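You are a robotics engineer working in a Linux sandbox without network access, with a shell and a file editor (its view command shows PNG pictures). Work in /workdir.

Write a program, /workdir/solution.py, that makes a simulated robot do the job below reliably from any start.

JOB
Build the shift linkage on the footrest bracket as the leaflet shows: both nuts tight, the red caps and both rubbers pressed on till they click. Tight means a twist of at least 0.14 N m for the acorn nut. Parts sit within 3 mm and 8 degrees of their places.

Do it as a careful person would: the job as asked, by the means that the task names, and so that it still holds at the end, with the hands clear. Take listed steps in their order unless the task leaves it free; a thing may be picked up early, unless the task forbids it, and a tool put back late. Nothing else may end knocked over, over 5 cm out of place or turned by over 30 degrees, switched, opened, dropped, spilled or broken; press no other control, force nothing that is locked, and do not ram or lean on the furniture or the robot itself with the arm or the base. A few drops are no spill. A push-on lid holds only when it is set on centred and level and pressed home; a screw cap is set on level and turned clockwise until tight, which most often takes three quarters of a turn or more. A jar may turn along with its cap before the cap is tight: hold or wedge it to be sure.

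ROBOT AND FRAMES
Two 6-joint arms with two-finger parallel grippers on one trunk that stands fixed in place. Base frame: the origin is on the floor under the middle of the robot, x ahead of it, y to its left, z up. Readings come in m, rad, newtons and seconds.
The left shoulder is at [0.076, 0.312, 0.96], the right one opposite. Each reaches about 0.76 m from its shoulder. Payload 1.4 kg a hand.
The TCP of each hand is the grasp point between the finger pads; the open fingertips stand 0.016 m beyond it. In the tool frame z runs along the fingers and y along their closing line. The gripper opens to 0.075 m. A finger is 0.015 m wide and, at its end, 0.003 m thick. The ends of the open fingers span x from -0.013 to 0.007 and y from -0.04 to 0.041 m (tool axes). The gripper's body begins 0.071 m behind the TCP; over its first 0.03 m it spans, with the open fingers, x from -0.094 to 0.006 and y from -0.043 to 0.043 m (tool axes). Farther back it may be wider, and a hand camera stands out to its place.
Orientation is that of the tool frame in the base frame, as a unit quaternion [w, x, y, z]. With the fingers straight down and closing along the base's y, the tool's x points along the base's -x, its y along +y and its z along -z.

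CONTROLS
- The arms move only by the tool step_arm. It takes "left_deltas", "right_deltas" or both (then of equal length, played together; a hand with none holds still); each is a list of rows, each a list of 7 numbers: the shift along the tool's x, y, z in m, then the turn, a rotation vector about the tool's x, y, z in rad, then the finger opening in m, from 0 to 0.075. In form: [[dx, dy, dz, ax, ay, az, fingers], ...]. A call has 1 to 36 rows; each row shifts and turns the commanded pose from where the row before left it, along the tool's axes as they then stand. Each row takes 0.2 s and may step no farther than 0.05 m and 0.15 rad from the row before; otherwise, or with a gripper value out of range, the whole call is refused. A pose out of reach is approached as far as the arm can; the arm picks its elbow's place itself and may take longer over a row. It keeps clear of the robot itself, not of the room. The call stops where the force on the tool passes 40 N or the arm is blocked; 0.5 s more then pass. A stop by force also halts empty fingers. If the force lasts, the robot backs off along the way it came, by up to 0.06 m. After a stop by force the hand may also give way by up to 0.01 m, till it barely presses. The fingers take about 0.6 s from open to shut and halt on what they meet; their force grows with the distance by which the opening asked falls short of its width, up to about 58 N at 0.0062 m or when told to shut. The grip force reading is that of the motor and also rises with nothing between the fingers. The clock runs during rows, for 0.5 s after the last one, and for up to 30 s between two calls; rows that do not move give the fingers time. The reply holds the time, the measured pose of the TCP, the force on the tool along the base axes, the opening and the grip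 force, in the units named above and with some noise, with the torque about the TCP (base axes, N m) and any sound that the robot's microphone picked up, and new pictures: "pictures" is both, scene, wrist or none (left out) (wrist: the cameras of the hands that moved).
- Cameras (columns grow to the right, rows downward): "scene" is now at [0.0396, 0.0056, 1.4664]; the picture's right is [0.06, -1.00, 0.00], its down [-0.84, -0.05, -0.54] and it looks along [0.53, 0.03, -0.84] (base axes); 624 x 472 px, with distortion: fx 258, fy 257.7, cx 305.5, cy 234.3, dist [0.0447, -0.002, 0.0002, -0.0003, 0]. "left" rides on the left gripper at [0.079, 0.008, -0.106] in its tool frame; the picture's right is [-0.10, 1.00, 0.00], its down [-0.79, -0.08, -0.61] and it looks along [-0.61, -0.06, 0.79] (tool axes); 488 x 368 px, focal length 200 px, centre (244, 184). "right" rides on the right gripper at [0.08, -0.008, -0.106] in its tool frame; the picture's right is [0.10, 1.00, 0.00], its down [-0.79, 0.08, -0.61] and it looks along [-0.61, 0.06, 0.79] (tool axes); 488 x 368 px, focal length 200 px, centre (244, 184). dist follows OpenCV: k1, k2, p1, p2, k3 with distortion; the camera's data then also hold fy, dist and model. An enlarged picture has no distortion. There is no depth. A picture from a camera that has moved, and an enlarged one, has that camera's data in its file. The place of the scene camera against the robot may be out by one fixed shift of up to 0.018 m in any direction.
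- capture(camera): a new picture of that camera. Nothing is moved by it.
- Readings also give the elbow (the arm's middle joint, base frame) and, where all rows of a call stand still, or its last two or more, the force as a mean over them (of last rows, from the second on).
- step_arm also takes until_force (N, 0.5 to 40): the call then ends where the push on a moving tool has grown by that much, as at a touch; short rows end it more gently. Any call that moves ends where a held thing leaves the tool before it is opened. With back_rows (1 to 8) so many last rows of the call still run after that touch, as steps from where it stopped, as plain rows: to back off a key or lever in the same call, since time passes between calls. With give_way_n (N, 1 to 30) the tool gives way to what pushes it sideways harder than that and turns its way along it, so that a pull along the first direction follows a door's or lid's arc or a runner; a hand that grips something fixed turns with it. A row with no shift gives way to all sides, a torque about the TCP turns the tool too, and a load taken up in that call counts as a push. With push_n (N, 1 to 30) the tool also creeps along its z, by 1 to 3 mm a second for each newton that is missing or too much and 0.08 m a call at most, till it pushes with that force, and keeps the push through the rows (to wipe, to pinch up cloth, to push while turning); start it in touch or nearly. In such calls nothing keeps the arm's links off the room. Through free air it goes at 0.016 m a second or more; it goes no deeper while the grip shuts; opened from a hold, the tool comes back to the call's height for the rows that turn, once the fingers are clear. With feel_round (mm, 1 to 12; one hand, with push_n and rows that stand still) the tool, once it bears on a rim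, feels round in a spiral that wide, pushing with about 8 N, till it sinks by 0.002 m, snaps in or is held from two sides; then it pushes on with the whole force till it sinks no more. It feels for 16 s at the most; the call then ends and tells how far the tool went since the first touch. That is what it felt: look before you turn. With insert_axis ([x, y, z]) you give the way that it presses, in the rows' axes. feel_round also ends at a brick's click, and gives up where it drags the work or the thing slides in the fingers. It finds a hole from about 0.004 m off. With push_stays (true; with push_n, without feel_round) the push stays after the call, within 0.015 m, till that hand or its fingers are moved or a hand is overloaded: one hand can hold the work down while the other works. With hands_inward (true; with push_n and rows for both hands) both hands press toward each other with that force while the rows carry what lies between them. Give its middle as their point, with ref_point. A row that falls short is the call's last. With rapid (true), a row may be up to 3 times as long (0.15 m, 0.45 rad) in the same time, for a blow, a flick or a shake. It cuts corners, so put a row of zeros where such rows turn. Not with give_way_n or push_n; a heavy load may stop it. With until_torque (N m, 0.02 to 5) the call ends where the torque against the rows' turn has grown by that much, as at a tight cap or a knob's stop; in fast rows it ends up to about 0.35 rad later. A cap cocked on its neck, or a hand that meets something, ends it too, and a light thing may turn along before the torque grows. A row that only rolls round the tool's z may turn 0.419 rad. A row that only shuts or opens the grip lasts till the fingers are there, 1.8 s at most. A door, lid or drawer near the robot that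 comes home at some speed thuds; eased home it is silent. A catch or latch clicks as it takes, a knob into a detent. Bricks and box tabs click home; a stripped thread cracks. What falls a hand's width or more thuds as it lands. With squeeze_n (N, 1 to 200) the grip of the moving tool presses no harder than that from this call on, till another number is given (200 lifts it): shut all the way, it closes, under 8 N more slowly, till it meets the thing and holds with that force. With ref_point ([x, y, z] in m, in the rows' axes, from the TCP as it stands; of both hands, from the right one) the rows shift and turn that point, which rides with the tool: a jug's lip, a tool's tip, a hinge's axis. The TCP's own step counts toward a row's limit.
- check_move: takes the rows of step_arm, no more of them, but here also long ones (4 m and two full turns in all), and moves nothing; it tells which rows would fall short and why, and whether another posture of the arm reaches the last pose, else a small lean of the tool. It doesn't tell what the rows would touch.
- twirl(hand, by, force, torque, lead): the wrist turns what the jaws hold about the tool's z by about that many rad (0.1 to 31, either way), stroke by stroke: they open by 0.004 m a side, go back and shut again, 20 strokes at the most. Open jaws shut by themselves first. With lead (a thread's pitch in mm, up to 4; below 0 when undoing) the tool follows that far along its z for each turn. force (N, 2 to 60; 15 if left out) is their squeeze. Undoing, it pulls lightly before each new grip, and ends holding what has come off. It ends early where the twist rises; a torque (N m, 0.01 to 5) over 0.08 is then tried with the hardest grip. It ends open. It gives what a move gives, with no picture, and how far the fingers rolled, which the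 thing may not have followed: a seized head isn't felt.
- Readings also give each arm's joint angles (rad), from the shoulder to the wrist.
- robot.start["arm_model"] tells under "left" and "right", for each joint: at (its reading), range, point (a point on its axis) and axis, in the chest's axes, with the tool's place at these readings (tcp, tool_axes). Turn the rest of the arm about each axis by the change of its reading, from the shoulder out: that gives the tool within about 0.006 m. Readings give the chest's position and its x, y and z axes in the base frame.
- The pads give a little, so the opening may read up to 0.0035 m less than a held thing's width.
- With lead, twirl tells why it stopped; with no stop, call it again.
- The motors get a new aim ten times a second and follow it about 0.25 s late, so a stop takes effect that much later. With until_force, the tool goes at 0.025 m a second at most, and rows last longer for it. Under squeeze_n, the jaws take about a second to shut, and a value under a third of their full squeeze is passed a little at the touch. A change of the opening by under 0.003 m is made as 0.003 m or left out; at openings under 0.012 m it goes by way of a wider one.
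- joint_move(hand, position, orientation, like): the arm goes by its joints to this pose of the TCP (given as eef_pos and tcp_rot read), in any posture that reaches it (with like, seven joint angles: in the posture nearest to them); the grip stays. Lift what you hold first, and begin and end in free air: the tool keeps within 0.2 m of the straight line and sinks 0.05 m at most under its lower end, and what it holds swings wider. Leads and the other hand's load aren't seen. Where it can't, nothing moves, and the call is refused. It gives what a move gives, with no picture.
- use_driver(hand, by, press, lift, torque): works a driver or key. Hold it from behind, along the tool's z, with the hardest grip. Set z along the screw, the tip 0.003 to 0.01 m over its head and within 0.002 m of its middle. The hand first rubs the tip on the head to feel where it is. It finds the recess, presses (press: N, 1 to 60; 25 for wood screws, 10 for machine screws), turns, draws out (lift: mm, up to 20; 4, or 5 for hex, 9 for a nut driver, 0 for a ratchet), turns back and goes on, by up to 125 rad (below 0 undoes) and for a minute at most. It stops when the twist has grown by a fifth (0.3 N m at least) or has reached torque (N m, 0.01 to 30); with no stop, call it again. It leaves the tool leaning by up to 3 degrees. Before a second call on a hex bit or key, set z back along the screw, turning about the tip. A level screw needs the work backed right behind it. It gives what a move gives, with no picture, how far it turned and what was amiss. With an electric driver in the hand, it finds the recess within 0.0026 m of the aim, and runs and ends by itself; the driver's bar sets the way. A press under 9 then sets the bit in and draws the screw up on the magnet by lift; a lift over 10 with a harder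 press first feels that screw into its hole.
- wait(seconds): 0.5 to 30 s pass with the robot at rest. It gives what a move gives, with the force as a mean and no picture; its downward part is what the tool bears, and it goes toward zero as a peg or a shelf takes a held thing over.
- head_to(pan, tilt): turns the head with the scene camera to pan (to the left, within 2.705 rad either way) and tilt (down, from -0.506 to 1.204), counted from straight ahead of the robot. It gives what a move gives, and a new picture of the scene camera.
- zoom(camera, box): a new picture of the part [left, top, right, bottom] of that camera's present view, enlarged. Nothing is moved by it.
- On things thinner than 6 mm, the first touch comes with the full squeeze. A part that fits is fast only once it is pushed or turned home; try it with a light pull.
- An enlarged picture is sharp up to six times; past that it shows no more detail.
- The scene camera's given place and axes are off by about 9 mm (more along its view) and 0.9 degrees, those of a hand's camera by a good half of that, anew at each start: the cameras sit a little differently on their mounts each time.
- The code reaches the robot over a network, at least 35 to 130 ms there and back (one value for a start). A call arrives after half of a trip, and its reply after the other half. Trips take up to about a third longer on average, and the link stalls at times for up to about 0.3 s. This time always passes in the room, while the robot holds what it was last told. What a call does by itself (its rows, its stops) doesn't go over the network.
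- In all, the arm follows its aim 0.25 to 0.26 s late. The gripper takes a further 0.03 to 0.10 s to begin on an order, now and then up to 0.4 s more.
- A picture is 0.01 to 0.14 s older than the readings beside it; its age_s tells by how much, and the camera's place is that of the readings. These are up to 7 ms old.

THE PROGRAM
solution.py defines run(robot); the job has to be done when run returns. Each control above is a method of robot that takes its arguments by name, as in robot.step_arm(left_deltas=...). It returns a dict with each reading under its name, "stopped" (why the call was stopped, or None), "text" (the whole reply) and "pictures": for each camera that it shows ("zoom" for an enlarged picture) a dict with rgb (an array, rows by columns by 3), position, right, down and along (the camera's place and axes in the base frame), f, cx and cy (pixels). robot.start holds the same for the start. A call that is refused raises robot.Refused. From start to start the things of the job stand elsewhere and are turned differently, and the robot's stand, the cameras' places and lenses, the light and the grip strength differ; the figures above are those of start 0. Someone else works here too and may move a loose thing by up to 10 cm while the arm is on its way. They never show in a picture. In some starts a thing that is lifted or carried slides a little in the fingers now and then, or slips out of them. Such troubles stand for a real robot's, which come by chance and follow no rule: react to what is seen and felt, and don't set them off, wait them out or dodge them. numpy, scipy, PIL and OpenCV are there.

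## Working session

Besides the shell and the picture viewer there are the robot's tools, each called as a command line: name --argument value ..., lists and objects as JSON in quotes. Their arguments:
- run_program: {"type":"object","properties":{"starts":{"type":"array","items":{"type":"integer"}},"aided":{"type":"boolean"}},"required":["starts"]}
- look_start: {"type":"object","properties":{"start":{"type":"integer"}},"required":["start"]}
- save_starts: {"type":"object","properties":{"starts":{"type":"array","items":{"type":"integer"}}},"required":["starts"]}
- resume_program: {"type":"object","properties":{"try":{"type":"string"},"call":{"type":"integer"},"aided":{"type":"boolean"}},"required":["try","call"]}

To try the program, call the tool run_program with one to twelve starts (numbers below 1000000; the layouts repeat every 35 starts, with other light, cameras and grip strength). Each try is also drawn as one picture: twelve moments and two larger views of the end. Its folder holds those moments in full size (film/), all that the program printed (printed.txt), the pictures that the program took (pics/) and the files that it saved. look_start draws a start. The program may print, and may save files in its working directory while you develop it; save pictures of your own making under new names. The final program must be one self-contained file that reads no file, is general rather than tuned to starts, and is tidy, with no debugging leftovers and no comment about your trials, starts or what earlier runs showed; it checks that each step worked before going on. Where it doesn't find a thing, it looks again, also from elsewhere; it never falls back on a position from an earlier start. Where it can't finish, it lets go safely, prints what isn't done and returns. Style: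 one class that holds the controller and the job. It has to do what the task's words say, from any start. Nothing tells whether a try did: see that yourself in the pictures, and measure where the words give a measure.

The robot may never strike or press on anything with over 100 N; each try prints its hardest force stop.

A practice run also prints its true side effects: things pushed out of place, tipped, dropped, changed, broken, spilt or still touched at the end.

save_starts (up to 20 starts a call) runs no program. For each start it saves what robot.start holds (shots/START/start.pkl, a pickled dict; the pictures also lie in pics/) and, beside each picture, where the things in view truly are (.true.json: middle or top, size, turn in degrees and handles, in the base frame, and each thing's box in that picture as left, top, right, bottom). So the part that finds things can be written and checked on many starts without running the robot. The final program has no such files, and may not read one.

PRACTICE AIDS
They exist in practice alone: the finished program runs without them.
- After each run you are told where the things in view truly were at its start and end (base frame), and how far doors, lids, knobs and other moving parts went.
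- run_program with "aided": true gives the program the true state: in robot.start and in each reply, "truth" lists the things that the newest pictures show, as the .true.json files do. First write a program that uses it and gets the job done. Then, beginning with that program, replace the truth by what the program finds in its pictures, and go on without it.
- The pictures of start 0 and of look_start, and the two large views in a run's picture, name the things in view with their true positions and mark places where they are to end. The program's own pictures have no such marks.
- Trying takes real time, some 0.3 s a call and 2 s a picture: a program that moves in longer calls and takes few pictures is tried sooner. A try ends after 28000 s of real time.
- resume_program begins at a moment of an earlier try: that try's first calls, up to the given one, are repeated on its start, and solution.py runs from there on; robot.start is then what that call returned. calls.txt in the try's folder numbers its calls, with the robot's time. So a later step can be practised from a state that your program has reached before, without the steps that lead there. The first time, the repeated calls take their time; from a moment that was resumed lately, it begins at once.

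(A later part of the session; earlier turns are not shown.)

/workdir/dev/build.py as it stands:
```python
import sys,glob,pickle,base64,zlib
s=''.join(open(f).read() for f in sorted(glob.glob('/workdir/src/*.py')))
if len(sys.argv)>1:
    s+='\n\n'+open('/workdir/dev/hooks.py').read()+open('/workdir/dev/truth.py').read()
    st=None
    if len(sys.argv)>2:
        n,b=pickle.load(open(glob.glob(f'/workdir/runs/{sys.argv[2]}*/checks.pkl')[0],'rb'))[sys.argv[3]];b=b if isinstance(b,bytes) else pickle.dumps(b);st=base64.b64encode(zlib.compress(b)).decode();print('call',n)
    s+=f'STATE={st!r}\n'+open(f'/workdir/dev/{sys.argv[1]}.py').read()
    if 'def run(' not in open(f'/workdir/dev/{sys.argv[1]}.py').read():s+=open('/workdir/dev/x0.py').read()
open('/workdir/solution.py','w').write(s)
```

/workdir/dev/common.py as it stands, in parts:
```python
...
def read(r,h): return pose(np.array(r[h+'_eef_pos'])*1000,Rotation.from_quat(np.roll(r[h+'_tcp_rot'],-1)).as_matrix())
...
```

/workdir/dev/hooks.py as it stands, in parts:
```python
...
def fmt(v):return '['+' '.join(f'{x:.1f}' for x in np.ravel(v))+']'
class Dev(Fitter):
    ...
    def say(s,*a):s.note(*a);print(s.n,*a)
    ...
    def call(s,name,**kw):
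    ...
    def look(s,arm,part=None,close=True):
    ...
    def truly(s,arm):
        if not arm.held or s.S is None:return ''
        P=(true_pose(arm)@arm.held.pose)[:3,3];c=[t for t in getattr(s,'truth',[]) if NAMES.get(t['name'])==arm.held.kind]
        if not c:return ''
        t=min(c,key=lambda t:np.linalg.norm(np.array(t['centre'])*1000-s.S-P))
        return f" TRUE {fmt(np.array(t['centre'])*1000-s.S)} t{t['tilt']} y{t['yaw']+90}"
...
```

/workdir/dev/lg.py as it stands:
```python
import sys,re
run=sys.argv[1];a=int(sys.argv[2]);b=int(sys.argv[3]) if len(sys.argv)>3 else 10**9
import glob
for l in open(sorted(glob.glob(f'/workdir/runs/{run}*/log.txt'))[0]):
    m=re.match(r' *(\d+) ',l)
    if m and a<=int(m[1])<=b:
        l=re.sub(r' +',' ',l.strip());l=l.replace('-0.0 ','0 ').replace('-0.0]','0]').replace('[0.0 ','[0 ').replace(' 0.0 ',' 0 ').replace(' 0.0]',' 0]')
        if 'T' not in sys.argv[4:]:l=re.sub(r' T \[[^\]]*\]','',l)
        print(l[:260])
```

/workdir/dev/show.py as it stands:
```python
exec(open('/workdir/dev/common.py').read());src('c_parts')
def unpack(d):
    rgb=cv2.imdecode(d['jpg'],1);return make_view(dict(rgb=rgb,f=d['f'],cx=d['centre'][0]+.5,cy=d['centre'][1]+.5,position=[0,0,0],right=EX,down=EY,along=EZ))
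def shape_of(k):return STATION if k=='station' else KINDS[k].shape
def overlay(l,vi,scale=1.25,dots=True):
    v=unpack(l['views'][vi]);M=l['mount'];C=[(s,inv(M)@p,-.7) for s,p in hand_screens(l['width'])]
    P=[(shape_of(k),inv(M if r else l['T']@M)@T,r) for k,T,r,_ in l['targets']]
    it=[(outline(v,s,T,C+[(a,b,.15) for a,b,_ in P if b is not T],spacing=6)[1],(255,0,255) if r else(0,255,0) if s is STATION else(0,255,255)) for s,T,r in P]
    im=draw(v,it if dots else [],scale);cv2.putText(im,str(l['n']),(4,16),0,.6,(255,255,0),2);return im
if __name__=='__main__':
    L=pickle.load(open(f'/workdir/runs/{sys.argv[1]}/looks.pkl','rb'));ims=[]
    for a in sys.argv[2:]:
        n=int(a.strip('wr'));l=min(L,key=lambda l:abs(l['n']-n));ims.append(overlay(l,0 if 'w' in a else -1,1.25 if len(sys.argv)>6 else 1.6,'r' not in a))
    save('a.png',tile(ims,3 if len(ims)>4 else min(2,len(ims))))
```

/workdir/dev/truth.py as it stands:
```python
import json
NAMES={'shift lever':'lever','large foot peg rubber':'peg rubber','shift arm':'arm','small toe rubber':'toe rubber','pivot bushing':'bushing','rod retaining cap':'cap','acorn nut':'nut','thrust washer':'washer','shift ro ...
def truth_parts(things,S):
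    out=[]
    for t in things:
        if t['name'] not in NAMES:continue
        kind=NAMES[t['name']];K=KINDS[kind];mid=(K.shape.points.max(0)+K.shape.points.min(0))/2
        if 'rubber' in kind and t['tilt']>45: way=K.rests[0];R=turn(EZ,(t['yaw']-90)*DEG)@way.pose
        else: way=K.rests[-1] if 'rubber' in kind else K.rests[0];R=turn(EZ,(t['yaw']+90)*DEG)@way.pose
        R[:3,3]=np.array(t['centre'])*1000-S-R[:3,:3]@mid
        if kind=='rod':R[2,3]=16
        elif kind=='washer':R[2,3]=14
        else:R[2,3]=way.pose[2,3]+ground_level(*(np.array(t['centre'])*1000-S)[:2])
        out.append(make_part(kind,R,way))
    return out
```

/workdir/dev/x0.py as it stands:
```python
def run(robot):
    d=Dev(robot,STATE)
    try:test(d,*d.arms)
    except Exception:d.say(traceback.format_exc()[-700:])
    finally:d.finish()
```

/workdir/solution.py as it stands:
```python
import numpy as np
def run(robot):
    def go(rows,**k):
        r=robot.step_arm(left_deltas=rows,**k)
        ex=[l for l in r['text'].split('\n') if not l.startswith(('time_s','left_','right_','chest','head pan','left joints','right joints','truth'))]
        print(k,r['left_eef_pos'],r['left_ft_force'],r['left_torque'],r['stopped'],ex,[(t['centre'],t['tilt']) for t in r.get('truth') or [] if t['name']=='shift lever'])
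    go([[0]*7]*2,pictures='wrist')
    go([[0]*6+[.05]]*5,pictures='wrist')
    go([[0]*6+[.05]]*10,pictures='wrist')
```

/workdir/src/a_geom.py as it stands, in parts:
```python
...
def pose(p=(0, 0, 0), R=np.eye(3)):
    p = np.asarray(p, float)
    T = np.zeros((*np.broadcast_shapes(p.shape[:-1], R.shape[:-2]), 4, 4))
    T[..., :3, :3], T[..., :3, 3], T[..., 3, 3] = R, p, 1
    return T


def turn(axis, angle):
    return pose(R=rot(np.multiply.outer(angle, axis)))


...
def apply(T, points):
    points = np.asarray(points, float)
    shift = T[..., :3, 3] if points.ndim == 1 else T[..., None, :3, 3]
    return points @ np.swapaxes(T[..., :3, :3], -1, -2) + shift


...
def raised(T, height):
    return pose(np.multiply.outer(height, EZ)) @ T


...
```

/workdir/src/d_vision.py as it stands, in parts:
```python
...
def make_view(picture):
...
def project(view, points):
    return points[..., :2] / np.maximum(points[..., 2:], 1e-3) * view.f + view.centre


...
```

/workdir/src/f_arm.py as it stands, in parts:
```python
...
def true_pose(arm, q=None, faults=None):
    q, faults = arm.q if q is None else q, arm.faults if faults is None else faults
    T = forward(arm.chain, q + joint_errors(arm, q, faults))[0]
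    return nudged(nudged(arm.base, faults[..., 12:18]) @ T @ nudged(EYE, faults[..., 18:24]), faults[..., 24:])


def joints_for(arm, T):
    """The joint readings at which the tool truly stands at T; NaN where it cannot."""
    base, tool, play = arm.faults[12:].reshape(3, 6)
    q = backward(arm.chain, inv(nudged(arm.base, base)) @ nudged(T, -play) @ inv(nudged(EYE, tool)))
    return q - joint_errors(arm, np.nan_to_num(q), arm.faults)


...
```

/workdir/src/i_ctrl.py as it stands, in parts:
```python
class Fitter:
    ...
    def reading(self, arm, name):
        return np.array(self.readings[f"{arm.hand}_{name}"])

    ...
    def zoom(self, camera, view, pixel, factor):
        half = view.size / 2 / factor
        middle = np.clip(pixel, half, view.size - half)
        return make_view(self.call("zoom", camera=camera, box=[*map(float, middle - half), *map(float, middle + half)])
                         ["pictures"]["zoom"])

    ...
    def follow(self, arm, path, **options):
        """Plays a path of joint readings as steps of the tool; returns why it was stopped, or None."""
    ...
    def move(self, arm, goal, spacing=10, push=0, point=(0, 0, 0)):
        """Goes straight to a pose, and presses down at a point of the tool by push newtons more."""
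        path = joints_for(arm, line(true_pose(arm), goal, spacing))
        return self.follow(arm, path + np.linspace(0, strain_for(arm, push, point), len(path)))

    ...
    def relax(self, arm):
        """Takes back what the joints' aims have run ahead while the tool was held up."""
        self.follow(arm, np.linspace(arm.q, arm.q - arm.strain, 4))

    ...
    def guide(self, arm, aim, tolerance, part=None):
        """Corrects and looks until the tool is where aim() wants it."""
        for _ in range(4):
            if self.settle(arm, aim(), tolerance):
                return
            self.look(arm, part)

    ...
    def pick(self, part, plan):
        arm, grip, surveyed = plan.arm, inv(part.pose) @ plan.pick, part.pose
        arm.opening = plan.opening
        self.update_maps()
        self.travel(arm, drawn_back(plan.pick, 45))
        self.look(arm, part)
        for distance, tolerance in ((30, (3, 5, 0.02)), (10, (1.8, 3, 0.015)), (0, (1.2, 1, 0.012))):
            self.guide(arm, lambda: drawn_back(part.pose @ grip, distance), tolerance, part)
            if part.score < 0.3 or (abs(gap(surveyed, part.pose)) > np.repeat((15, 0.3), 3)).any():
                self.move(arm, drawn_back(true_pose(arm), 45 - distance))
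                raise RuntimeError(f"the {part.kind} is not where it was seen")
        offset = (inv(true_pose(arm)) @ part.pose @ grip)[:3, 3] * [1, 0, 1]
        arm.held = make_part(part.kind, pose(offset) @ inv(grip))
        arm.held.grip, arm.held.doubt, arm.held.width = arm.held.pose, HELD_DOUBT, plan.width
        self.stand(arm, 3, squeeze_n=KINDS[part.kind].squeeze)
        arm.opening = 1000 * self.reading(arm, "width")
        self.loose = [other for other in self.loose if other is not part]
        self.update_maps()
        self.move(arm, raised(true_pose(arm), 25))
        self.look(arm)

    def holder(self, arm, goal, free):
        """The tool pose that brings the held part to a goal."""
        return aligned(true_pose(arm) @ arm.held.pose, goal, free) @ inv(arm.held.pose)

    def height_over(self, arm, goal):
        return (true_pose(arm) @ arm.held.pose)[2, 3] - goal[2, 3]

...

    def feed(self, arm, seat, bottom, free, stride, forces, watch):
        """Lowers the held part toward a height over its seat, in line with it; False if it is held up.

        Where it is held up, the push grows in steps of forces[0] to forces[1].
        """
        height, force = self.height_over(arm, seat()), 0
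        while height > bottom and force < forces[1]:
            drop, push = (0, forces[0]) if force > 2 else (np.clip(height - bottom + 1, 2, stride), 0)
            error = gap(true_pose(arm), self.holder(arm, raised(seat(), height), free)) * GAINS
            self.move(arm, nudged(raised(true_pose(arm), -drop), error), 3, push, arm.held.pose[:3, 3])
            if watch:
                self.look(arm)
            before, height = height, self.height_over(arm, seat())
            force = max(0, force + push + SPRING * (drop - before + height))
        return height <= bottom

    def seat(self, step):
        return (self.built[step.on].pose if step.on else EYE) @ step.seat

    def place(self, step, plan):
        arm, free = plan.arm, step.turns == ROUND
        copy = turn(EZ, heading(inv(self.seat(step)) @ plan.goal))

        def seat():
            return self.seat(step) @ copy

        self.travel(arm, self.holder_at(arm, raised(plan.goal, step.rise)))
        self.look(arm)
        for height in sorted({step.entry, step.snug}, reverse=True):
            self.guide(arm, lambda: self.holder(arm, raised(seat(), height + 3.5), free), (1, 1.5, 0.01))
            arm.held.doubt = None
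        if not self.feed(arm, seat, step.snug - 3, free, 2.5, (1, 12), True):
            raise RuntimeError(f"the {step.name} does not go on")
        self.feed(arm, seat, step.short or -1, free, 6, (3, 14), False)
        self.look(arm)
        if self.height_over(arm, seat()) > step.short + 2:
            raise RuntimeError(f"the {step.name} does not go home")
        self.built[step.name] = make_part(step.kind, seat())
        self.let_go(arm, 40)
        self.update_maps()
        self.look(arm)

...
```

```bash
cd /workdir; cat > dev/x2.py <<'E'
def test(d,a,R):
    def h(tag):d.look(a);d.say(tag,fmt(true_pose(a)[:3,3]),fmt(d.reading(a,'ft_force')),d.reading(a,'torque'),d.truly(a))
    d.relax(a);h('relaxed')
    for k in range(4):d.move(a,raised(true_pose(a),5),2);h('up')
    for k in range(6):d.move(a,raised(true_pose(a),-5),2);h('down')
    r=d.call('head_to',pan=.15,tilt=.9);w=make_view(r['pictures']['scene']);v=d.zoom('scene',w,project(w,apply(inv(d.head),[-5,40,40])),5)
    cv2.imwrite('side.png',v.rgb[...,::-1])
E
python3 dev/build.py x2 019 226
```

```text
call 226
```

resume_program --try "019_start1" --call 226 --aided true

```text
start 1: the program ran to its end; ended at 219 s after 35 calls; force stops 0; side effects: sl lever is still touched; picture: runs/022_start1/film.png
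truly, at the start (base frame, m): pivot bushing middle [0.385, 0.429, 0.748], turned 31.0 degrees; shift lever middle [0.462, 0.321, 0.768], turned -105.0 degrees; thrust washer middle [0.34, 0.335, 0.759], turned -90.0 degrees; shift arm middle [0.438, -0.101, 0.76], turned 99.0 degrees; shift rod middle [0.535, 0.07, 0.764], turned -90.0 degrees; acorn nut middle [0.421, 0.25, 0.753], turned 61.0 degrees; acorn nut middle [0.354, -0.307, 0.749], turned 111.0 degrees; rod retaining cap middle [0.54, 0.25, 0.751], turned -90.0 degrees; rod retaining cap middle [0.446, -0.184, 0.751], turned 149.0 degrees; small toe rubber middle [0.61, -0.109, 0.75], turned -8.0 degrees; large foot peg rubber middle [0.48, -0.228, 0.76], turned 95.0 degrees; footrest bracket middle [0.415, 0.08, 0.797], turned -90.0 degrees; blue job tray middle [0.44, 0.08, 0.746], turned -90.0 degrees; washer rest middle [0.34, 0.335, 0.751], turned -90.0 degrees; adjuster nut middle [0.386, -0.38, 0.752], turned -90.0 degrees; rod rest middle [0.535, 0.07, 0.752], turned -90.0 degrees
truly, at the end (base frame, m): pivot bushing middle [0.41, 0.12, 0.778], turned -179.0 degrees; shift lever middle [0.426, 0.11, 0.802], turned -87.0 degrees; shift arm middle [0.438, -0.101, 0.76], turned 99.0 degrees; shift rod middle [0.535, 0.07, 0.764], turned -90.0 degrees; acorn nut middle [0.421, 0.25, 0.753], turned 61.0 degrees; acorn nut middle [0.354, -0.307, 0.749], turned 111.0 degrees; rod retaining cap middle [0.54, 0.25, 0.751], turned -90.0 degrees; rod retaining cap middle [0.446, -0.184, 0.751], turned 149.0 degrees; small toe rubber middle [0.61, -0.109, 0.75], turned -8.0 degrees; large foot peg rubber middle [0.48, -0.228, 0.76], turned 95.0 degrees; footrest bracket middle [0.415, 0.08, 0.797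], turned -90.0 degrees; blue job tray middle [0.44, 0.08, 0.746], turned -90.0 degrees; rod rest middle [0.535, 0.07, 0.752], turned -90.0 degrees; lock spring middle [0.387, -0.46, 0.756], turned -90.0 degrees; adjuster nut middle [0.386, -0.38, 0.752], turned -90.0 degrees; release parts board middle [0.423, -0.45, 0.75], turned -90.0 degrees
229 relaxed [-2.1 37.2 47.1] [2.1 -0.6 2.2] [-0.01 -0.04 -0.03]  TRUE [11.0 30.0 54.0] t2 y3.0
232 up [-2.6 37.4 47.3] [-0.2 0.0 -0.8] [0.03 0.03 0.02]  TRUE [11.0 30.0 54.0] t2 y3.0
235 up [-3.3 37.8 48.9] [-0.2 0.3 -1.2] [-0.02 -0.02  0.01]  TRUE [10.0 30.0 56.0] t2 y3.0
238 up [-3.4 37.7 51.4] [0.9 0.1 -1.7] [ 0.02 -0.01 -0.02]  TRUE [10.0 30.0 58.0] t2 y3.0
241 up [-3.4 37.8 54.1] [0.1 -0.8 -2.2] [-0.01 -0.04  0.  ]  TRUE [10.0 30.0 61.0] t2 y3.0
244 down [-3.1 37.6 54.5] [-1.8 2.1 -1.6] [0.06 0.04 0.  ]  TRUE [10.0 30.0 61.0] t2 y3.0
247 down [-2.7 37.4 52.5] [1.0 -0.6 -0.9] [-0.01  0.01  0.02]  TRUE [11.0 30.0 59.0] t2 y3.0
250 down [-2.7 37.3 51.4] [1.3 -0.1 0.4] [ 0.    0.02 -0.06]  TRUE [11.0 30.0 58.0] t2 y3.0
253 down [-2.6 37.3 51.0] [1.6 -1.0 3.1] [-0.02  0.04  0.  ]  TRUE [11.0 30.0 58.0] t2 y3.0
256 down [-2.6 37.3 50.9] [0.4 -0.8 4.6] [-0.01  0.    0.03]  TRUE [11.0 30.0 58.0] t2 y3.0
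259 down [-2.6 37.3 50.9] [0.5 0.5 5.0] [-0.03  0.01  0.  ]  TRUE [11.0 30.0 58.0] t2 y3.0
```

View /workdir/runs/022_start1/film.png

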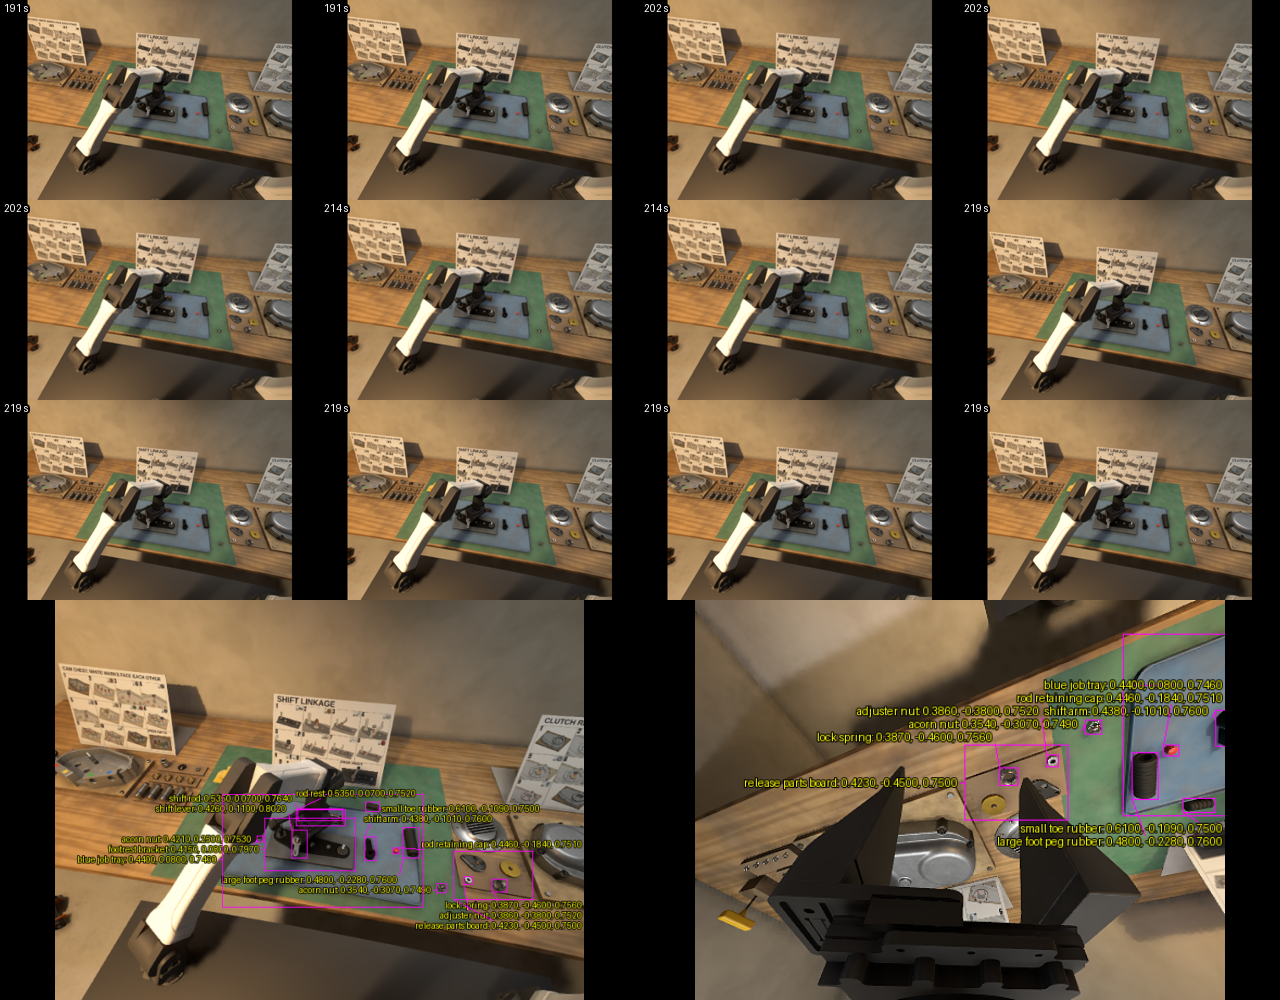

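```bash
cd /workdir; cat > dev/x2.py <<'E'
def test(d,a,R):
    def h(tag):
        d.look(a);P=true_pose(a)@a.held.pose
        d.say(tag,fmt(P[:3,3]),fmt(P[:2,2]/DEG),fmt(d.reading(a,'ft_force')),d.reading(a,'torque'),d.truly(a),[(t['centre'][2],t['tilt'],t['yaw']) for t in d.truth if 'bush' in t['name']])
    for yaw in (8,16,30,-10,-25):
        d.relax(a);d.move(a,raised(true_pose(a),16),4);d.look(a)
        G=pose([-5,40,46])@turn(EZ,yaw*DEG)
        d.guide(a,lambda:d.holder(a,G,False),(.7,2,.01))
        d.feed(a,lambda:raised(G,-16),9,False,2.5,(1,6),True)
        d.feed(a,lambda:raised(G,-16),-1,False,4,(2,6),False);h(yaw)
E
python3 dev/build.py x2 019 215
```

```text
call 215
```

resume_program --try "019_start1" --call 215 --aided true

```text
start 1: the program ran to its end; ended at 287 s after 160 calls; force stops 0; side effects: sl lever is still touched; picture: runs/023_start1/film.png
truly, at the start (base frame, m): pivot bushing middle [0.385, 0.429, 0.748], turned 31.0 degrees; shift lever middle [0.462, 0.321, 0.768], turned -105.0 degrees; thrust washer middle [0.34, 0.335, 0.759], turned -90.0 degrees; shift arm middle [0.438, -0.101, 0.76], turned 99.0 degrees; shift rod middle [0.535, 0.07, 0.764], turned -90.0 degrees; acorn nut middle [0.421, 0.25, 0.753], turned 61.0 degrees; acorn nut middle [0.354, -0.307, 0.749], turned 111.0 degrees; rod retaining cap middle [0.54, 0.25, 0.751], turned -90.0 degrees; rod retaining cap middle [0.446, -0.184, 0.751], turned 149.0 degrees; small toe rubber middle [0.61, -0.109, 0.75], turned -8.0 degrees; large foot peg rubber middle [0.48, -0.228, 0.76], turned 95.0 degrees; footrest bracket middle [0.415, 0.08, 0.797], turned -90.0 degrees; blue job tray middle [0.44, 0.08, 0.746], turned -90.0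 degrees; washer rest middle [0.34, 0.335, 0.751], turned -90.0 degrees; adjuster nut middle [0.386, -0.38, 0.752], turned -90.0 degrees; rod rest middle [0.535, 0.07, 0.752], turned -90.0 degrees
truly, at the end (base frame, m): pivot bushing middle [0.41, 0.119, 0.778], turned 155.0 degrees; shift lever middle [0.419, 0.104, 0.803], turned -114.0 degrees; shift arm middle [0.438, -0.101, 0.76], turned 99.0 degrees; shift rod middle [0.535, 0.07, 0.764], turned -90.0 degrees; acorn nut middle [0.354, -0.307, 0.749], turned 111.0 degrees; rod retaining cap middle [0.54, 0.25, 0.751], turned -90.0 degrees; rod retaining cap middle [0.446, -0.184, 0.751], turned 149.0 degrees; small toe rubber middle [0.61, -0.109, 0.75], turned -8.0 degrees; large foot peg rubber middle [0.48, -0.228, 0.76], turned 95.0 degrees; footrest bracket middle [0.415, 0.08, 0.797], turned -90.0 degrees; blue job tray middle [0.44, 0.08, 0.746], turned -90.0 degrees; rod rest middle [0.535, 0.07, 0.752], turned -90.0 degrees; lock spring middle [0.387, -0.46, 0.756], turned -90.0 degrees; adjuster nut middle [0.386, -0.38, 0.752], turned -90.0 degrees; release parts board middle [0.423, -0.45, 0.75], turned -90.0 degrees; outer release ramp middle [0.443, -0.505, 0.752], turned -90.0 degrees
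247 8 [-5.0 39.8 36.2] [0.0 0.1] [0.9 -0.8 6.1] [-0.02  0.01  0.01]  TRUE [11.0 32.0 60.0] t1 y8.0 [(0.778, 0, -173.0)]
277 16 [-5.1 39.8 36.2] [-0.1 0.1] [1.4 -0.2 7.8] [0.04 0.04 0.  ]  TRUE [12.0 34.0 60.0] t1 y17.0 [(0.778, 0, -164.0)]
307 30 [-5.0 39.7 36.1] [-0.1 0.0] [-0.6 0.2 7.7] [-0.03 -0.05 -0.01]  TRUE [13.0 39.0 59.0] t1 y31.0 [(0.778, 0, -150.0)]
347 -10 [-5.5 39.9 36.8] [-0.1 0.0] [-1.7 0.9 5.3] [-0.05  0.01 -0.03]  TRUE [8.0 27.0 59.0] t1 y-10.0 [(0.778, 0, 169.0)]
375 -25 [-5.3 39.7 36.6] [0.1 -0.0] [0.0 -0.1 6.8] [-0.05  0.02 -0.01]  TRUE [4.0 24.0 59.0] t1 y-24.0 [(0.778, 0, 155.0)]
```

```bash
cd /workdir; python3 dev/lg.py 023 247 277 | cut -c1-220; python3 dev/show.py 023_start1 251r 259r 277r; cp tmp/a.png tmp/b.png; python3 dev/show.py 022_start1 229r 241r 259r; python3 -c "
import cv2,numpy as np
a,b=cv2.imread('tmp/a.png'),cv2.imread('tmp/b.png')
h,w=a.shape[0]//2,a.shape[1]//2
c=lambda i:np.hstack([i[r*h+130:r*h+460,k*w+220:k*w+600] for r,k in((0,0),(0,1),(1,0))])
cv2.imwrite('tmp/a.png',np.vstack([c(b),c(a)]))"
```

```text
247 look sc 0.75/1047 d [-0.8 0.8 0.7 0.1 0 0.3] built 0.00 held 0.70 slid [0.8 0.2 0.4 -0.1 0.1 -0.4] at [-5.0 39.8 36.2] tilt [0 0.1] yaw 8.3 TRUE [11.0 32.0 60.0] t1 y8.0
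247 8 [-5.0 39.8 36.2] [0 0.1] [0.9 -0.8 6.1] [-0.02 0.01 0.01] TRUE [11.0 32.0 60.0] t1 y8.0 [(0.778, 0, -173.0)]
248 step l 3 cmd [-4.0 -0.3 15.0] at [-4.3 39.0 55.8] F [0.7 0.3 1.5] w 34.5/40
249 step l 5 cmd [-0.2 -0.2 16.1] at [-4.6 38.3 62.0] F [-0.2 -0.6 -1.4] w 34.5/40
251 look sc 0.72/1067 d [0.9 0 -0.9 -0.1 -0.1 -0.1] built 0.00 held 0.69 slid [0.8 0.2 0.4 -0.1 0.1 -0.4] at [-6.3 40.2 42.6] tilt [-0.1 0.2] yaw 8.2 TRUE [10.0 32.0 65.0] t1 y8.0
252 step l 2 cmd [0.4 0.4 3.5] at [-2.8 39.4 67.2] F [-3.0 1.7 -1.6] w 34.5/39
253 step l 1 cmd [0.6 -0.5 -1.8] at [-2.3 38.8 68.2] F [-1.0 0.9 -1.9] w 34.5/39
254 step l 1 cmd [0.3 -0.1 -3.7] at [-2.1 39.1 66.1] F [3.4 -1.0 -1.5] w 34.5/39
256 look sc 0.71/1063 d [-0.4 -1.2 -0.7 0 -0.1 -0.2] built 0.45 held 0.72 slid [0.8 0.2 0.4 -0.1 0.1 -0.4] at [-5.4 39.4 46.9] tilt [-0.2 -0.2] yaw 15.7 TRUE [12.0 34.0 70.0] t0 y16.0
257 step l 1 cmd [0.4 0.5 -2.5] at [-2.8 38.1 62.3] F [-3.3 1.2 -2.4] w 34.5/39
259 look sc 0.71/1056 d [0 -0.2 1.1 0.1 0 -0.2] built 0.68 held 0.72 slid [0.8 0.2 0.4 -0.1 0.1 -0.4] at [-5.7 39.6 44.9] tilt [-0.1 -0.2] yaw 15.6 TRUE [12.0 34.0 68.0] t0 y16.0
260 step l 1 cmd [0.5 0.4 -2.5] at [-2.4 37.9 59.7] F [-2.9 1.1 -1.1] w 34.5/39
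262 look sc 0.71/1068 d [-0.3 0.1 -0.1 0 0.0 -0.1] built 1.00 held 0.68 slid [0.8 0.2 0.4 -0.1 0.1 -0.4] at [-5.7 39.6 41.2] tilt [0.1 0] yaw 15.9 TRUE [12.0 34.0 64.0] t1 y16.0
263 step l 1 cmd [0.5 0.4 -2.5] at [-2.7 38.0 59.6] F [0.2 0.4 -0.8] w 34.5/40
265 look sc 0.71/1072 d [0 0.1 0 0 0 0] built 1.00 held 0.68 slid [0.8 0.2 0.4 -0.1 0.1 -0.4] at [-5.6 39.6 41.1] tilt [0 0.1] yaw 15.8 TRUE [12.0 34.0 64.0] t1 y16.0
266 step l 1 cmd [0.4 0.3 -2.5] at [-2.5 39.1 57.8] F [-0.7 -0.4 0.4] w 34.5/40
268 look sc 0.70/1089 d [0 -0.4 -0.1 0 0.0 0] built 0.00 held 0.67 slid [0.8 0.2 0.4 -0.1 0.1 -0.4] at [-5.4 40.2 39.2] tilt [0 0.1] yaw 15.9 TRUE [12.0 35.0 62.0] t1 y16.0
269 step l 1 cmd [0.3 -0.1 -2.0] at [-2.8 38.1 55.0] F [-3.9 1.7 -1.0] w 34.5/39
271 look sc 0.70/1067 d [0.3 0.3 0.2 -0.1 0 0.1] built 0.00 held 0.65 slid [0.8 0.2 0.4 -0.1 0.1 -0.4] at [-5.5 39.8 36.7] tilt [0.1 0] yaw 16.2 TRUE [12.0 34.0 60.0] t1 y16.0
272 step l 2 cmd [0.4 0.2 -4.0] at [-2.4 38.4 55.1] F [-0.6 0.5 2.2] w 34.5/40
273 step l 2 cmd [0.2 0.2 -4.0] at [-2.1 38.5 54.8] F [-2.0 0.8 1.8] w 34.5/40
274 step l 1 cmd [1.4 -0.3 -5.6] at [-1.2 37.8 54.5] F [0.4 -0.4 4.9] w 34.5/40
275 step l 1 cmd [0.6 0.2 -5.6] at [-1.3 37.9 54.0] F [1.4 -0.2 7.8] w 34.5/39
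277 look sc 0.73/1068 d [-0.9 0.4 0.6 0.1 0.1 0.3] built 0.00 held 0.64 slid [0.8 0.2 0.4 -0.1 0.1 -0.4] at [-5.1 39.8 36.2] tilt [-0.1 0.1] yaw 16.5 TRUE [12.0 34.0 60.0] t1 y17.0
277 16 [-5.1 39.8 36.2] [-0.1 0.1] [1.4 -0.2 7.8] [0.04 0.04 0. ] TRUE [12.0 34.0 60.0] t1 y17.0 [(0.778, 0, -164.0)]
```

View /workdir/tmp/a.png

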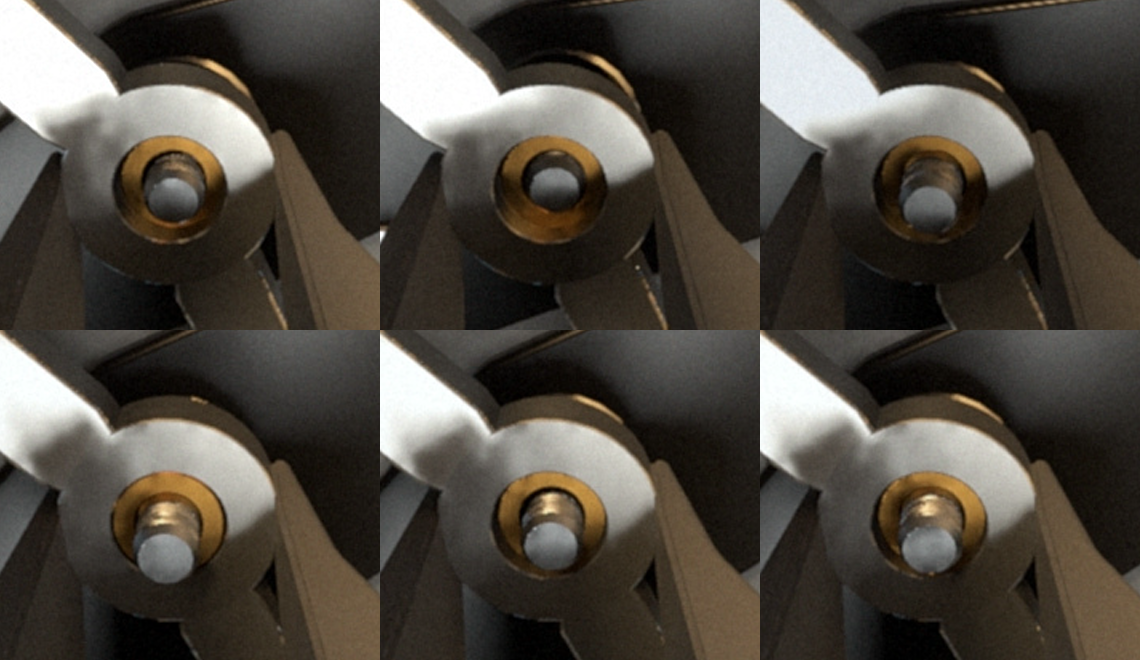

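```bash
cd /workdir; cat > dev/x2.py <<'E'
def test(d,a,R):
    def h(tag):
        d.look(a);P=true_pose(a)@a.held.pose
        d.say(tag,fmt(P[:3,3]),fmt(P[:2,2]/DEG),fmt(d.reading(a,'ft_force')),d.reading(a,'torque'),d.truly(a),[(t['centre'][2],t['tilt'],t['yaw']) for t in d.truth if 'bush' in t['name']])
    d.move(a,true_pose(a),3,9,a.held.pose[:3,3]);h('push')
    for yaw in (8,8,8,-12,-12,-12,-12,12,12):
        T=true_pose(a);c=(T@a.held.pose)[:3,3]
        d.follow(a,joints_for(a,pose(c)@turn(EZ,np.linspace(0,yaw*DEG,4))@pose(-c)@T));h(yaw)
E
python3 dev/build.py x2 019 215
```

```text
call 215
```

resume_program --try "019_start1" --call 215 --aided true

```text
start 1: the program ran to its end; ended at 211 s after 30 calls; force stops 0; side effects: sl lever is still touched; picture: runs/024_start1/film.png
truly, at the start (base frame, m): pivot bushing middle [0.385, 0.429, 0.748], turned 31.0 degrees; shift lever middle [0.462, 0.321, 0.768], turned -105.0 degrees; thrust washer middle [0.34, 0.335, 0.759], turned -90.0 degrees; shift arm middle [0.438, -0.101, 0.76], turned 99.0 degrees; shift rod middle [0.535, 0.07, 0.764], turned -90.0 degrees; acorn nut middle [0.421, 0.25, 0.753], turned 61.0 degrees; acorn nut middle [0.354, -0.307, 0.749], turned 111.0 degrees; rod retaining cap middle [0.54, 0.25, 0.751], turned -90.0 degrees; rod retaining cap middle [0.446, -0.184, 0.751], turned 149.0 degrees; small toe rubber middle [0.61, -0.109, 0.75], turned -8.0 degrees; large foot peg rubber middle [0.48, -0.228, 0.76], turned 95.0 degrees; footrest bracket middle [0.415, 0.08, 0.797], turned -90.0 degrees; blue job tray middle [0.44, 0.08, 0.746], turned -90.0 degrees; washer rest middle [0.34, 0.335, 0.751], turned -90.0 degrees; adjuster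 nut middle [0.386, -0.38, 0.752], turned -90.0 degrees; rod rest middle [0.535, 0.07, 0.752], turned -90.0 degrees
truly, at the end (base frame, m): pivot bushing middle [0.41, 0.12, 0.778], turned 179.0 degrees; shift lever middle [0.425, 0.109, 0.803], turned -90.0 degrees; shift arm middle [0.438, -0.101, 0.76], turned 99.0 degrees; shift rod middle [0.535, 0.07, 0.764], turned -90.0 degrees; acorn nut middle [0.421, 0.25, 0.753], turned 61.0 degrees; acorn nut middle [0.354, -0.307, 0.749], turned 111.0 degrees; rod retaining cap middle [0.54, 0.25, 0.751], turned -90.0 degrees; rod retaining cap middle [0.446, -0.184, 0.751], turned 149.0 degrees; small toe rubber middle [0.61, -0.109, 0.75], turned -8.0 degrees; large foot peg rubber middle [0.48, -0.228, 0.76], turned 95.0 degrees; footrest bracket middle [0.415, 0.08, 0.797], turned -90.0 degrees; blue job tray middle [0.44, 0.08, 0.746], turned -90.0 degrees; rod rest middle [0.535, 0.07, 0.752], turned -90.0 degrees; lock spring middle [0.387, -0.46, 0.756], turned -90.0 degrees; adjuster nut middle [0.386, -0.38, 0.752], turned -90.0 degrees; release parts board middle [0.423, -0.45, 0.75], turned -90.0 degrees
218 push [-5.8 40.3 36.2] [0.0 0.1] [-1.2 1.8 7.2] [0.02 0.02 0.  ]  TRUE [9.0 30.0 60.0] t1 y0.0 [(0.778, 0, 179.0)]
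221 8 [-6.0 40.2 36.2] [-0.1 -0.6] [0.1 -0.7 6.9] [ 0.02  0.07 -0.05]  TRUE [10.0 32.0 60.0] t0 y6.0 [(0.778, 0, -175.0)]
224 8 [-6.0 40.0 36.1] [-0.1 -0.4] [-0.5 0.3 7.0] [ 0.03  0.06 -0.03]  TRUE [11.0 34.0 60.0] t0 y14.0 [(0.778, 0, -167.0)]
227 8 [-5.4 39.4 36.0] [0.1 -0.2] [-0.1 0.6 7.0] [ 0.12  0.01 -0.08]  TRUE [12.0 36.0 59.0] t1 y23.0 [(0.778, 0, -159.0)]
230 -12 [-5.7 39.5 36.0] [0.3 0.3] [-0.4 -0.4 7.8] [ 0.   -0.01  0.04]  TRUE [11.0 33.0 59.0] t1 y13.0 [(0.778, 0, -168.0)]
233 -12 [-5.2 39.8 36.3] [0.6 -0.1] [2.4 -0.2 9.0] [ 0.03 -0.03  0.07]  TRUE [10.0 30.0 59.0] t1 y2.0 [(0.778, 0, -179.0)]
236 -12 [-5.0 40.1 36.2] [0.5 -0.5] [0.4 -0.1 8.7] [-0.02  0.01  0.05]  TRUE [8.0 27.0 59.0] t1 y-10.0 [(0.778, 0, 169.0)]
239 -12 [-4.9 40.4 36.0] [0.3 -0.9] [0.6 -1.3 9.3] [0.02 0.05 0.04]  TRUE [5.0 25.0 59.0] t2 y-22.0 [(0.778, 0, 158.0)]
242 12 [-5.1 40.1 36.0] [0.0 -1.0] [-0.8 0.1 7.4] [ 0.05  0.07 -0.03]  TRUE [8.0 27.0 59.0] t2 y-12.0 [(0.778, 0, 167.0)]
245 12 [-5.2 40.1 35.8] [0.4 -1.3] [0.4 -0.5 7.2] [-0.04  0.09 -0.04]  TRUE [10.0 29.0 59.0] t2 y0.0 [(0.778, 0, 179.0)]
```

```bash
cd /workdir; python3 - <<'E'
p='/workdir/src/i_ctrl.py';s=open(p).read()
s=s.replace("stride, forces, watch):","stride, forces):").replace("""            if watch:
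                self.look(arm)
            before""","""            self.look(arm)
            before""")
s=s.replace("""(1, 12), True):""","""(1, 14)):""")
s=s.replace("""        self.feed(arm, seat, step.short or -1, free, 6, (3, 14), False)
        self.look(arm)
        if self.height_over(arm, seat()) > step.short + 2:
""","""        if not self.feed(arm, seat, step.short + 1, free, 7, (3, 30)):
""")
open(p,'w').write(s)
E
python3 dev/build.py r1 015 bushing
```

```text
call 157
```

resume_program --try "015_start1" --call 157 --aided true

```text
start 1: the program ran to its end; ended at 333 s after 239 calls; force stops 0; side effects: none; picture: runs/025_start1/film.png
truly, at the start (base frame, m): pivot bushing middle [0.385, 0.429, 0.748], turned 31.0 degrees; shift lever middle [0.462, 0.321, 0.768], turned -105.0 degrees; thrust washer middle [0.34, 0.335, 0.759], turned -90.0 degrees; shift arm middle [0.438, -0.101, 0.76], turned 99.0 degrees; shift rod middle [0.535, 0.07, 0.764], turned -90.0 degrees; acorn nut middle [0.421, 0.25, 0.753], turned 61.0 degrees; acorn nut middle [0.354, -0.307, 0.749], turned 111.0 degrees; rod retaining cap middle [0.54, 0.25, 0.751], turned -90.0 degrees; rod retaining cap middle [0.446, -0.184, 0.751], turned 149.0 degrees; small toe rubber middle [0.61, -0.109, 0.75], turned -8.0 degrees; large foot peg rubber middle [0.48, -0.228, 0.76], turned 95.0 degrees; footrest bracket middle [0.415, 0.08, 0.797], turned -90.0 degrees; blue job tray middle [0.44, 0.08, 0.746], turned -90.0 degrees; washer rest middle [0.34, 0.335, 0.751], turned -90.0 degrees; adjuster nut middle [0.386, -0.38, 0.752], turned -90.0 degrees; rod rest middle [0.535, 0.07, 0.752], turned -90.0 degrees
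truly, at the end (base frame, m): shift lever middle [0.428, 0.11, 0.798], turned -88.0 degrees; thrust washer middle [0.41, 0.12, 0.789], turned 150.0 degrees; shift arm middle [0.392, -0.02, 0.786], turned -90.0 degrees; shift rod middle [0.535, 0.07, 0.764], turned -90.0 degrees; acorn nut middle [0.421, 0.25, 0.753], turned 61.0 degrees; acorn nut middle [0.354, -0.307, 0.749], turned 111.0 degrees; rod retaining cap middle [0.54, 0.25, 0.751], turned -90.0 degrees; rod retaining cap middle [0.446, -0.184, 0.751], turned 149.0 degrees; small toe rubber middle [0.61, -0.109, 0.75], turned -8.0 degrees; large foot peg rubber middle [0.48, -0.228, 0.76], turned 95.0 degrees; lock spring middle [0.387, -0.46, 0.756], turned -90.0 degrees; adjuster nut middle [0.386, -0.38, 0.752], turned -90.0 degrees; washer rest middle [0.34, 0.335, 0.751], turned -90.0 degrees; release parts board middle [0.423, -0.45, 0.75], turned -90.0 degrees; outer release ramp middle [0.443, -0.505, 0.752], turned -90.0 degrees; inner release ramp middle [0.447, -0.406, 0.752], turned 65.0 degrees
235 done lever
312 done washer
395 done shift arm
```

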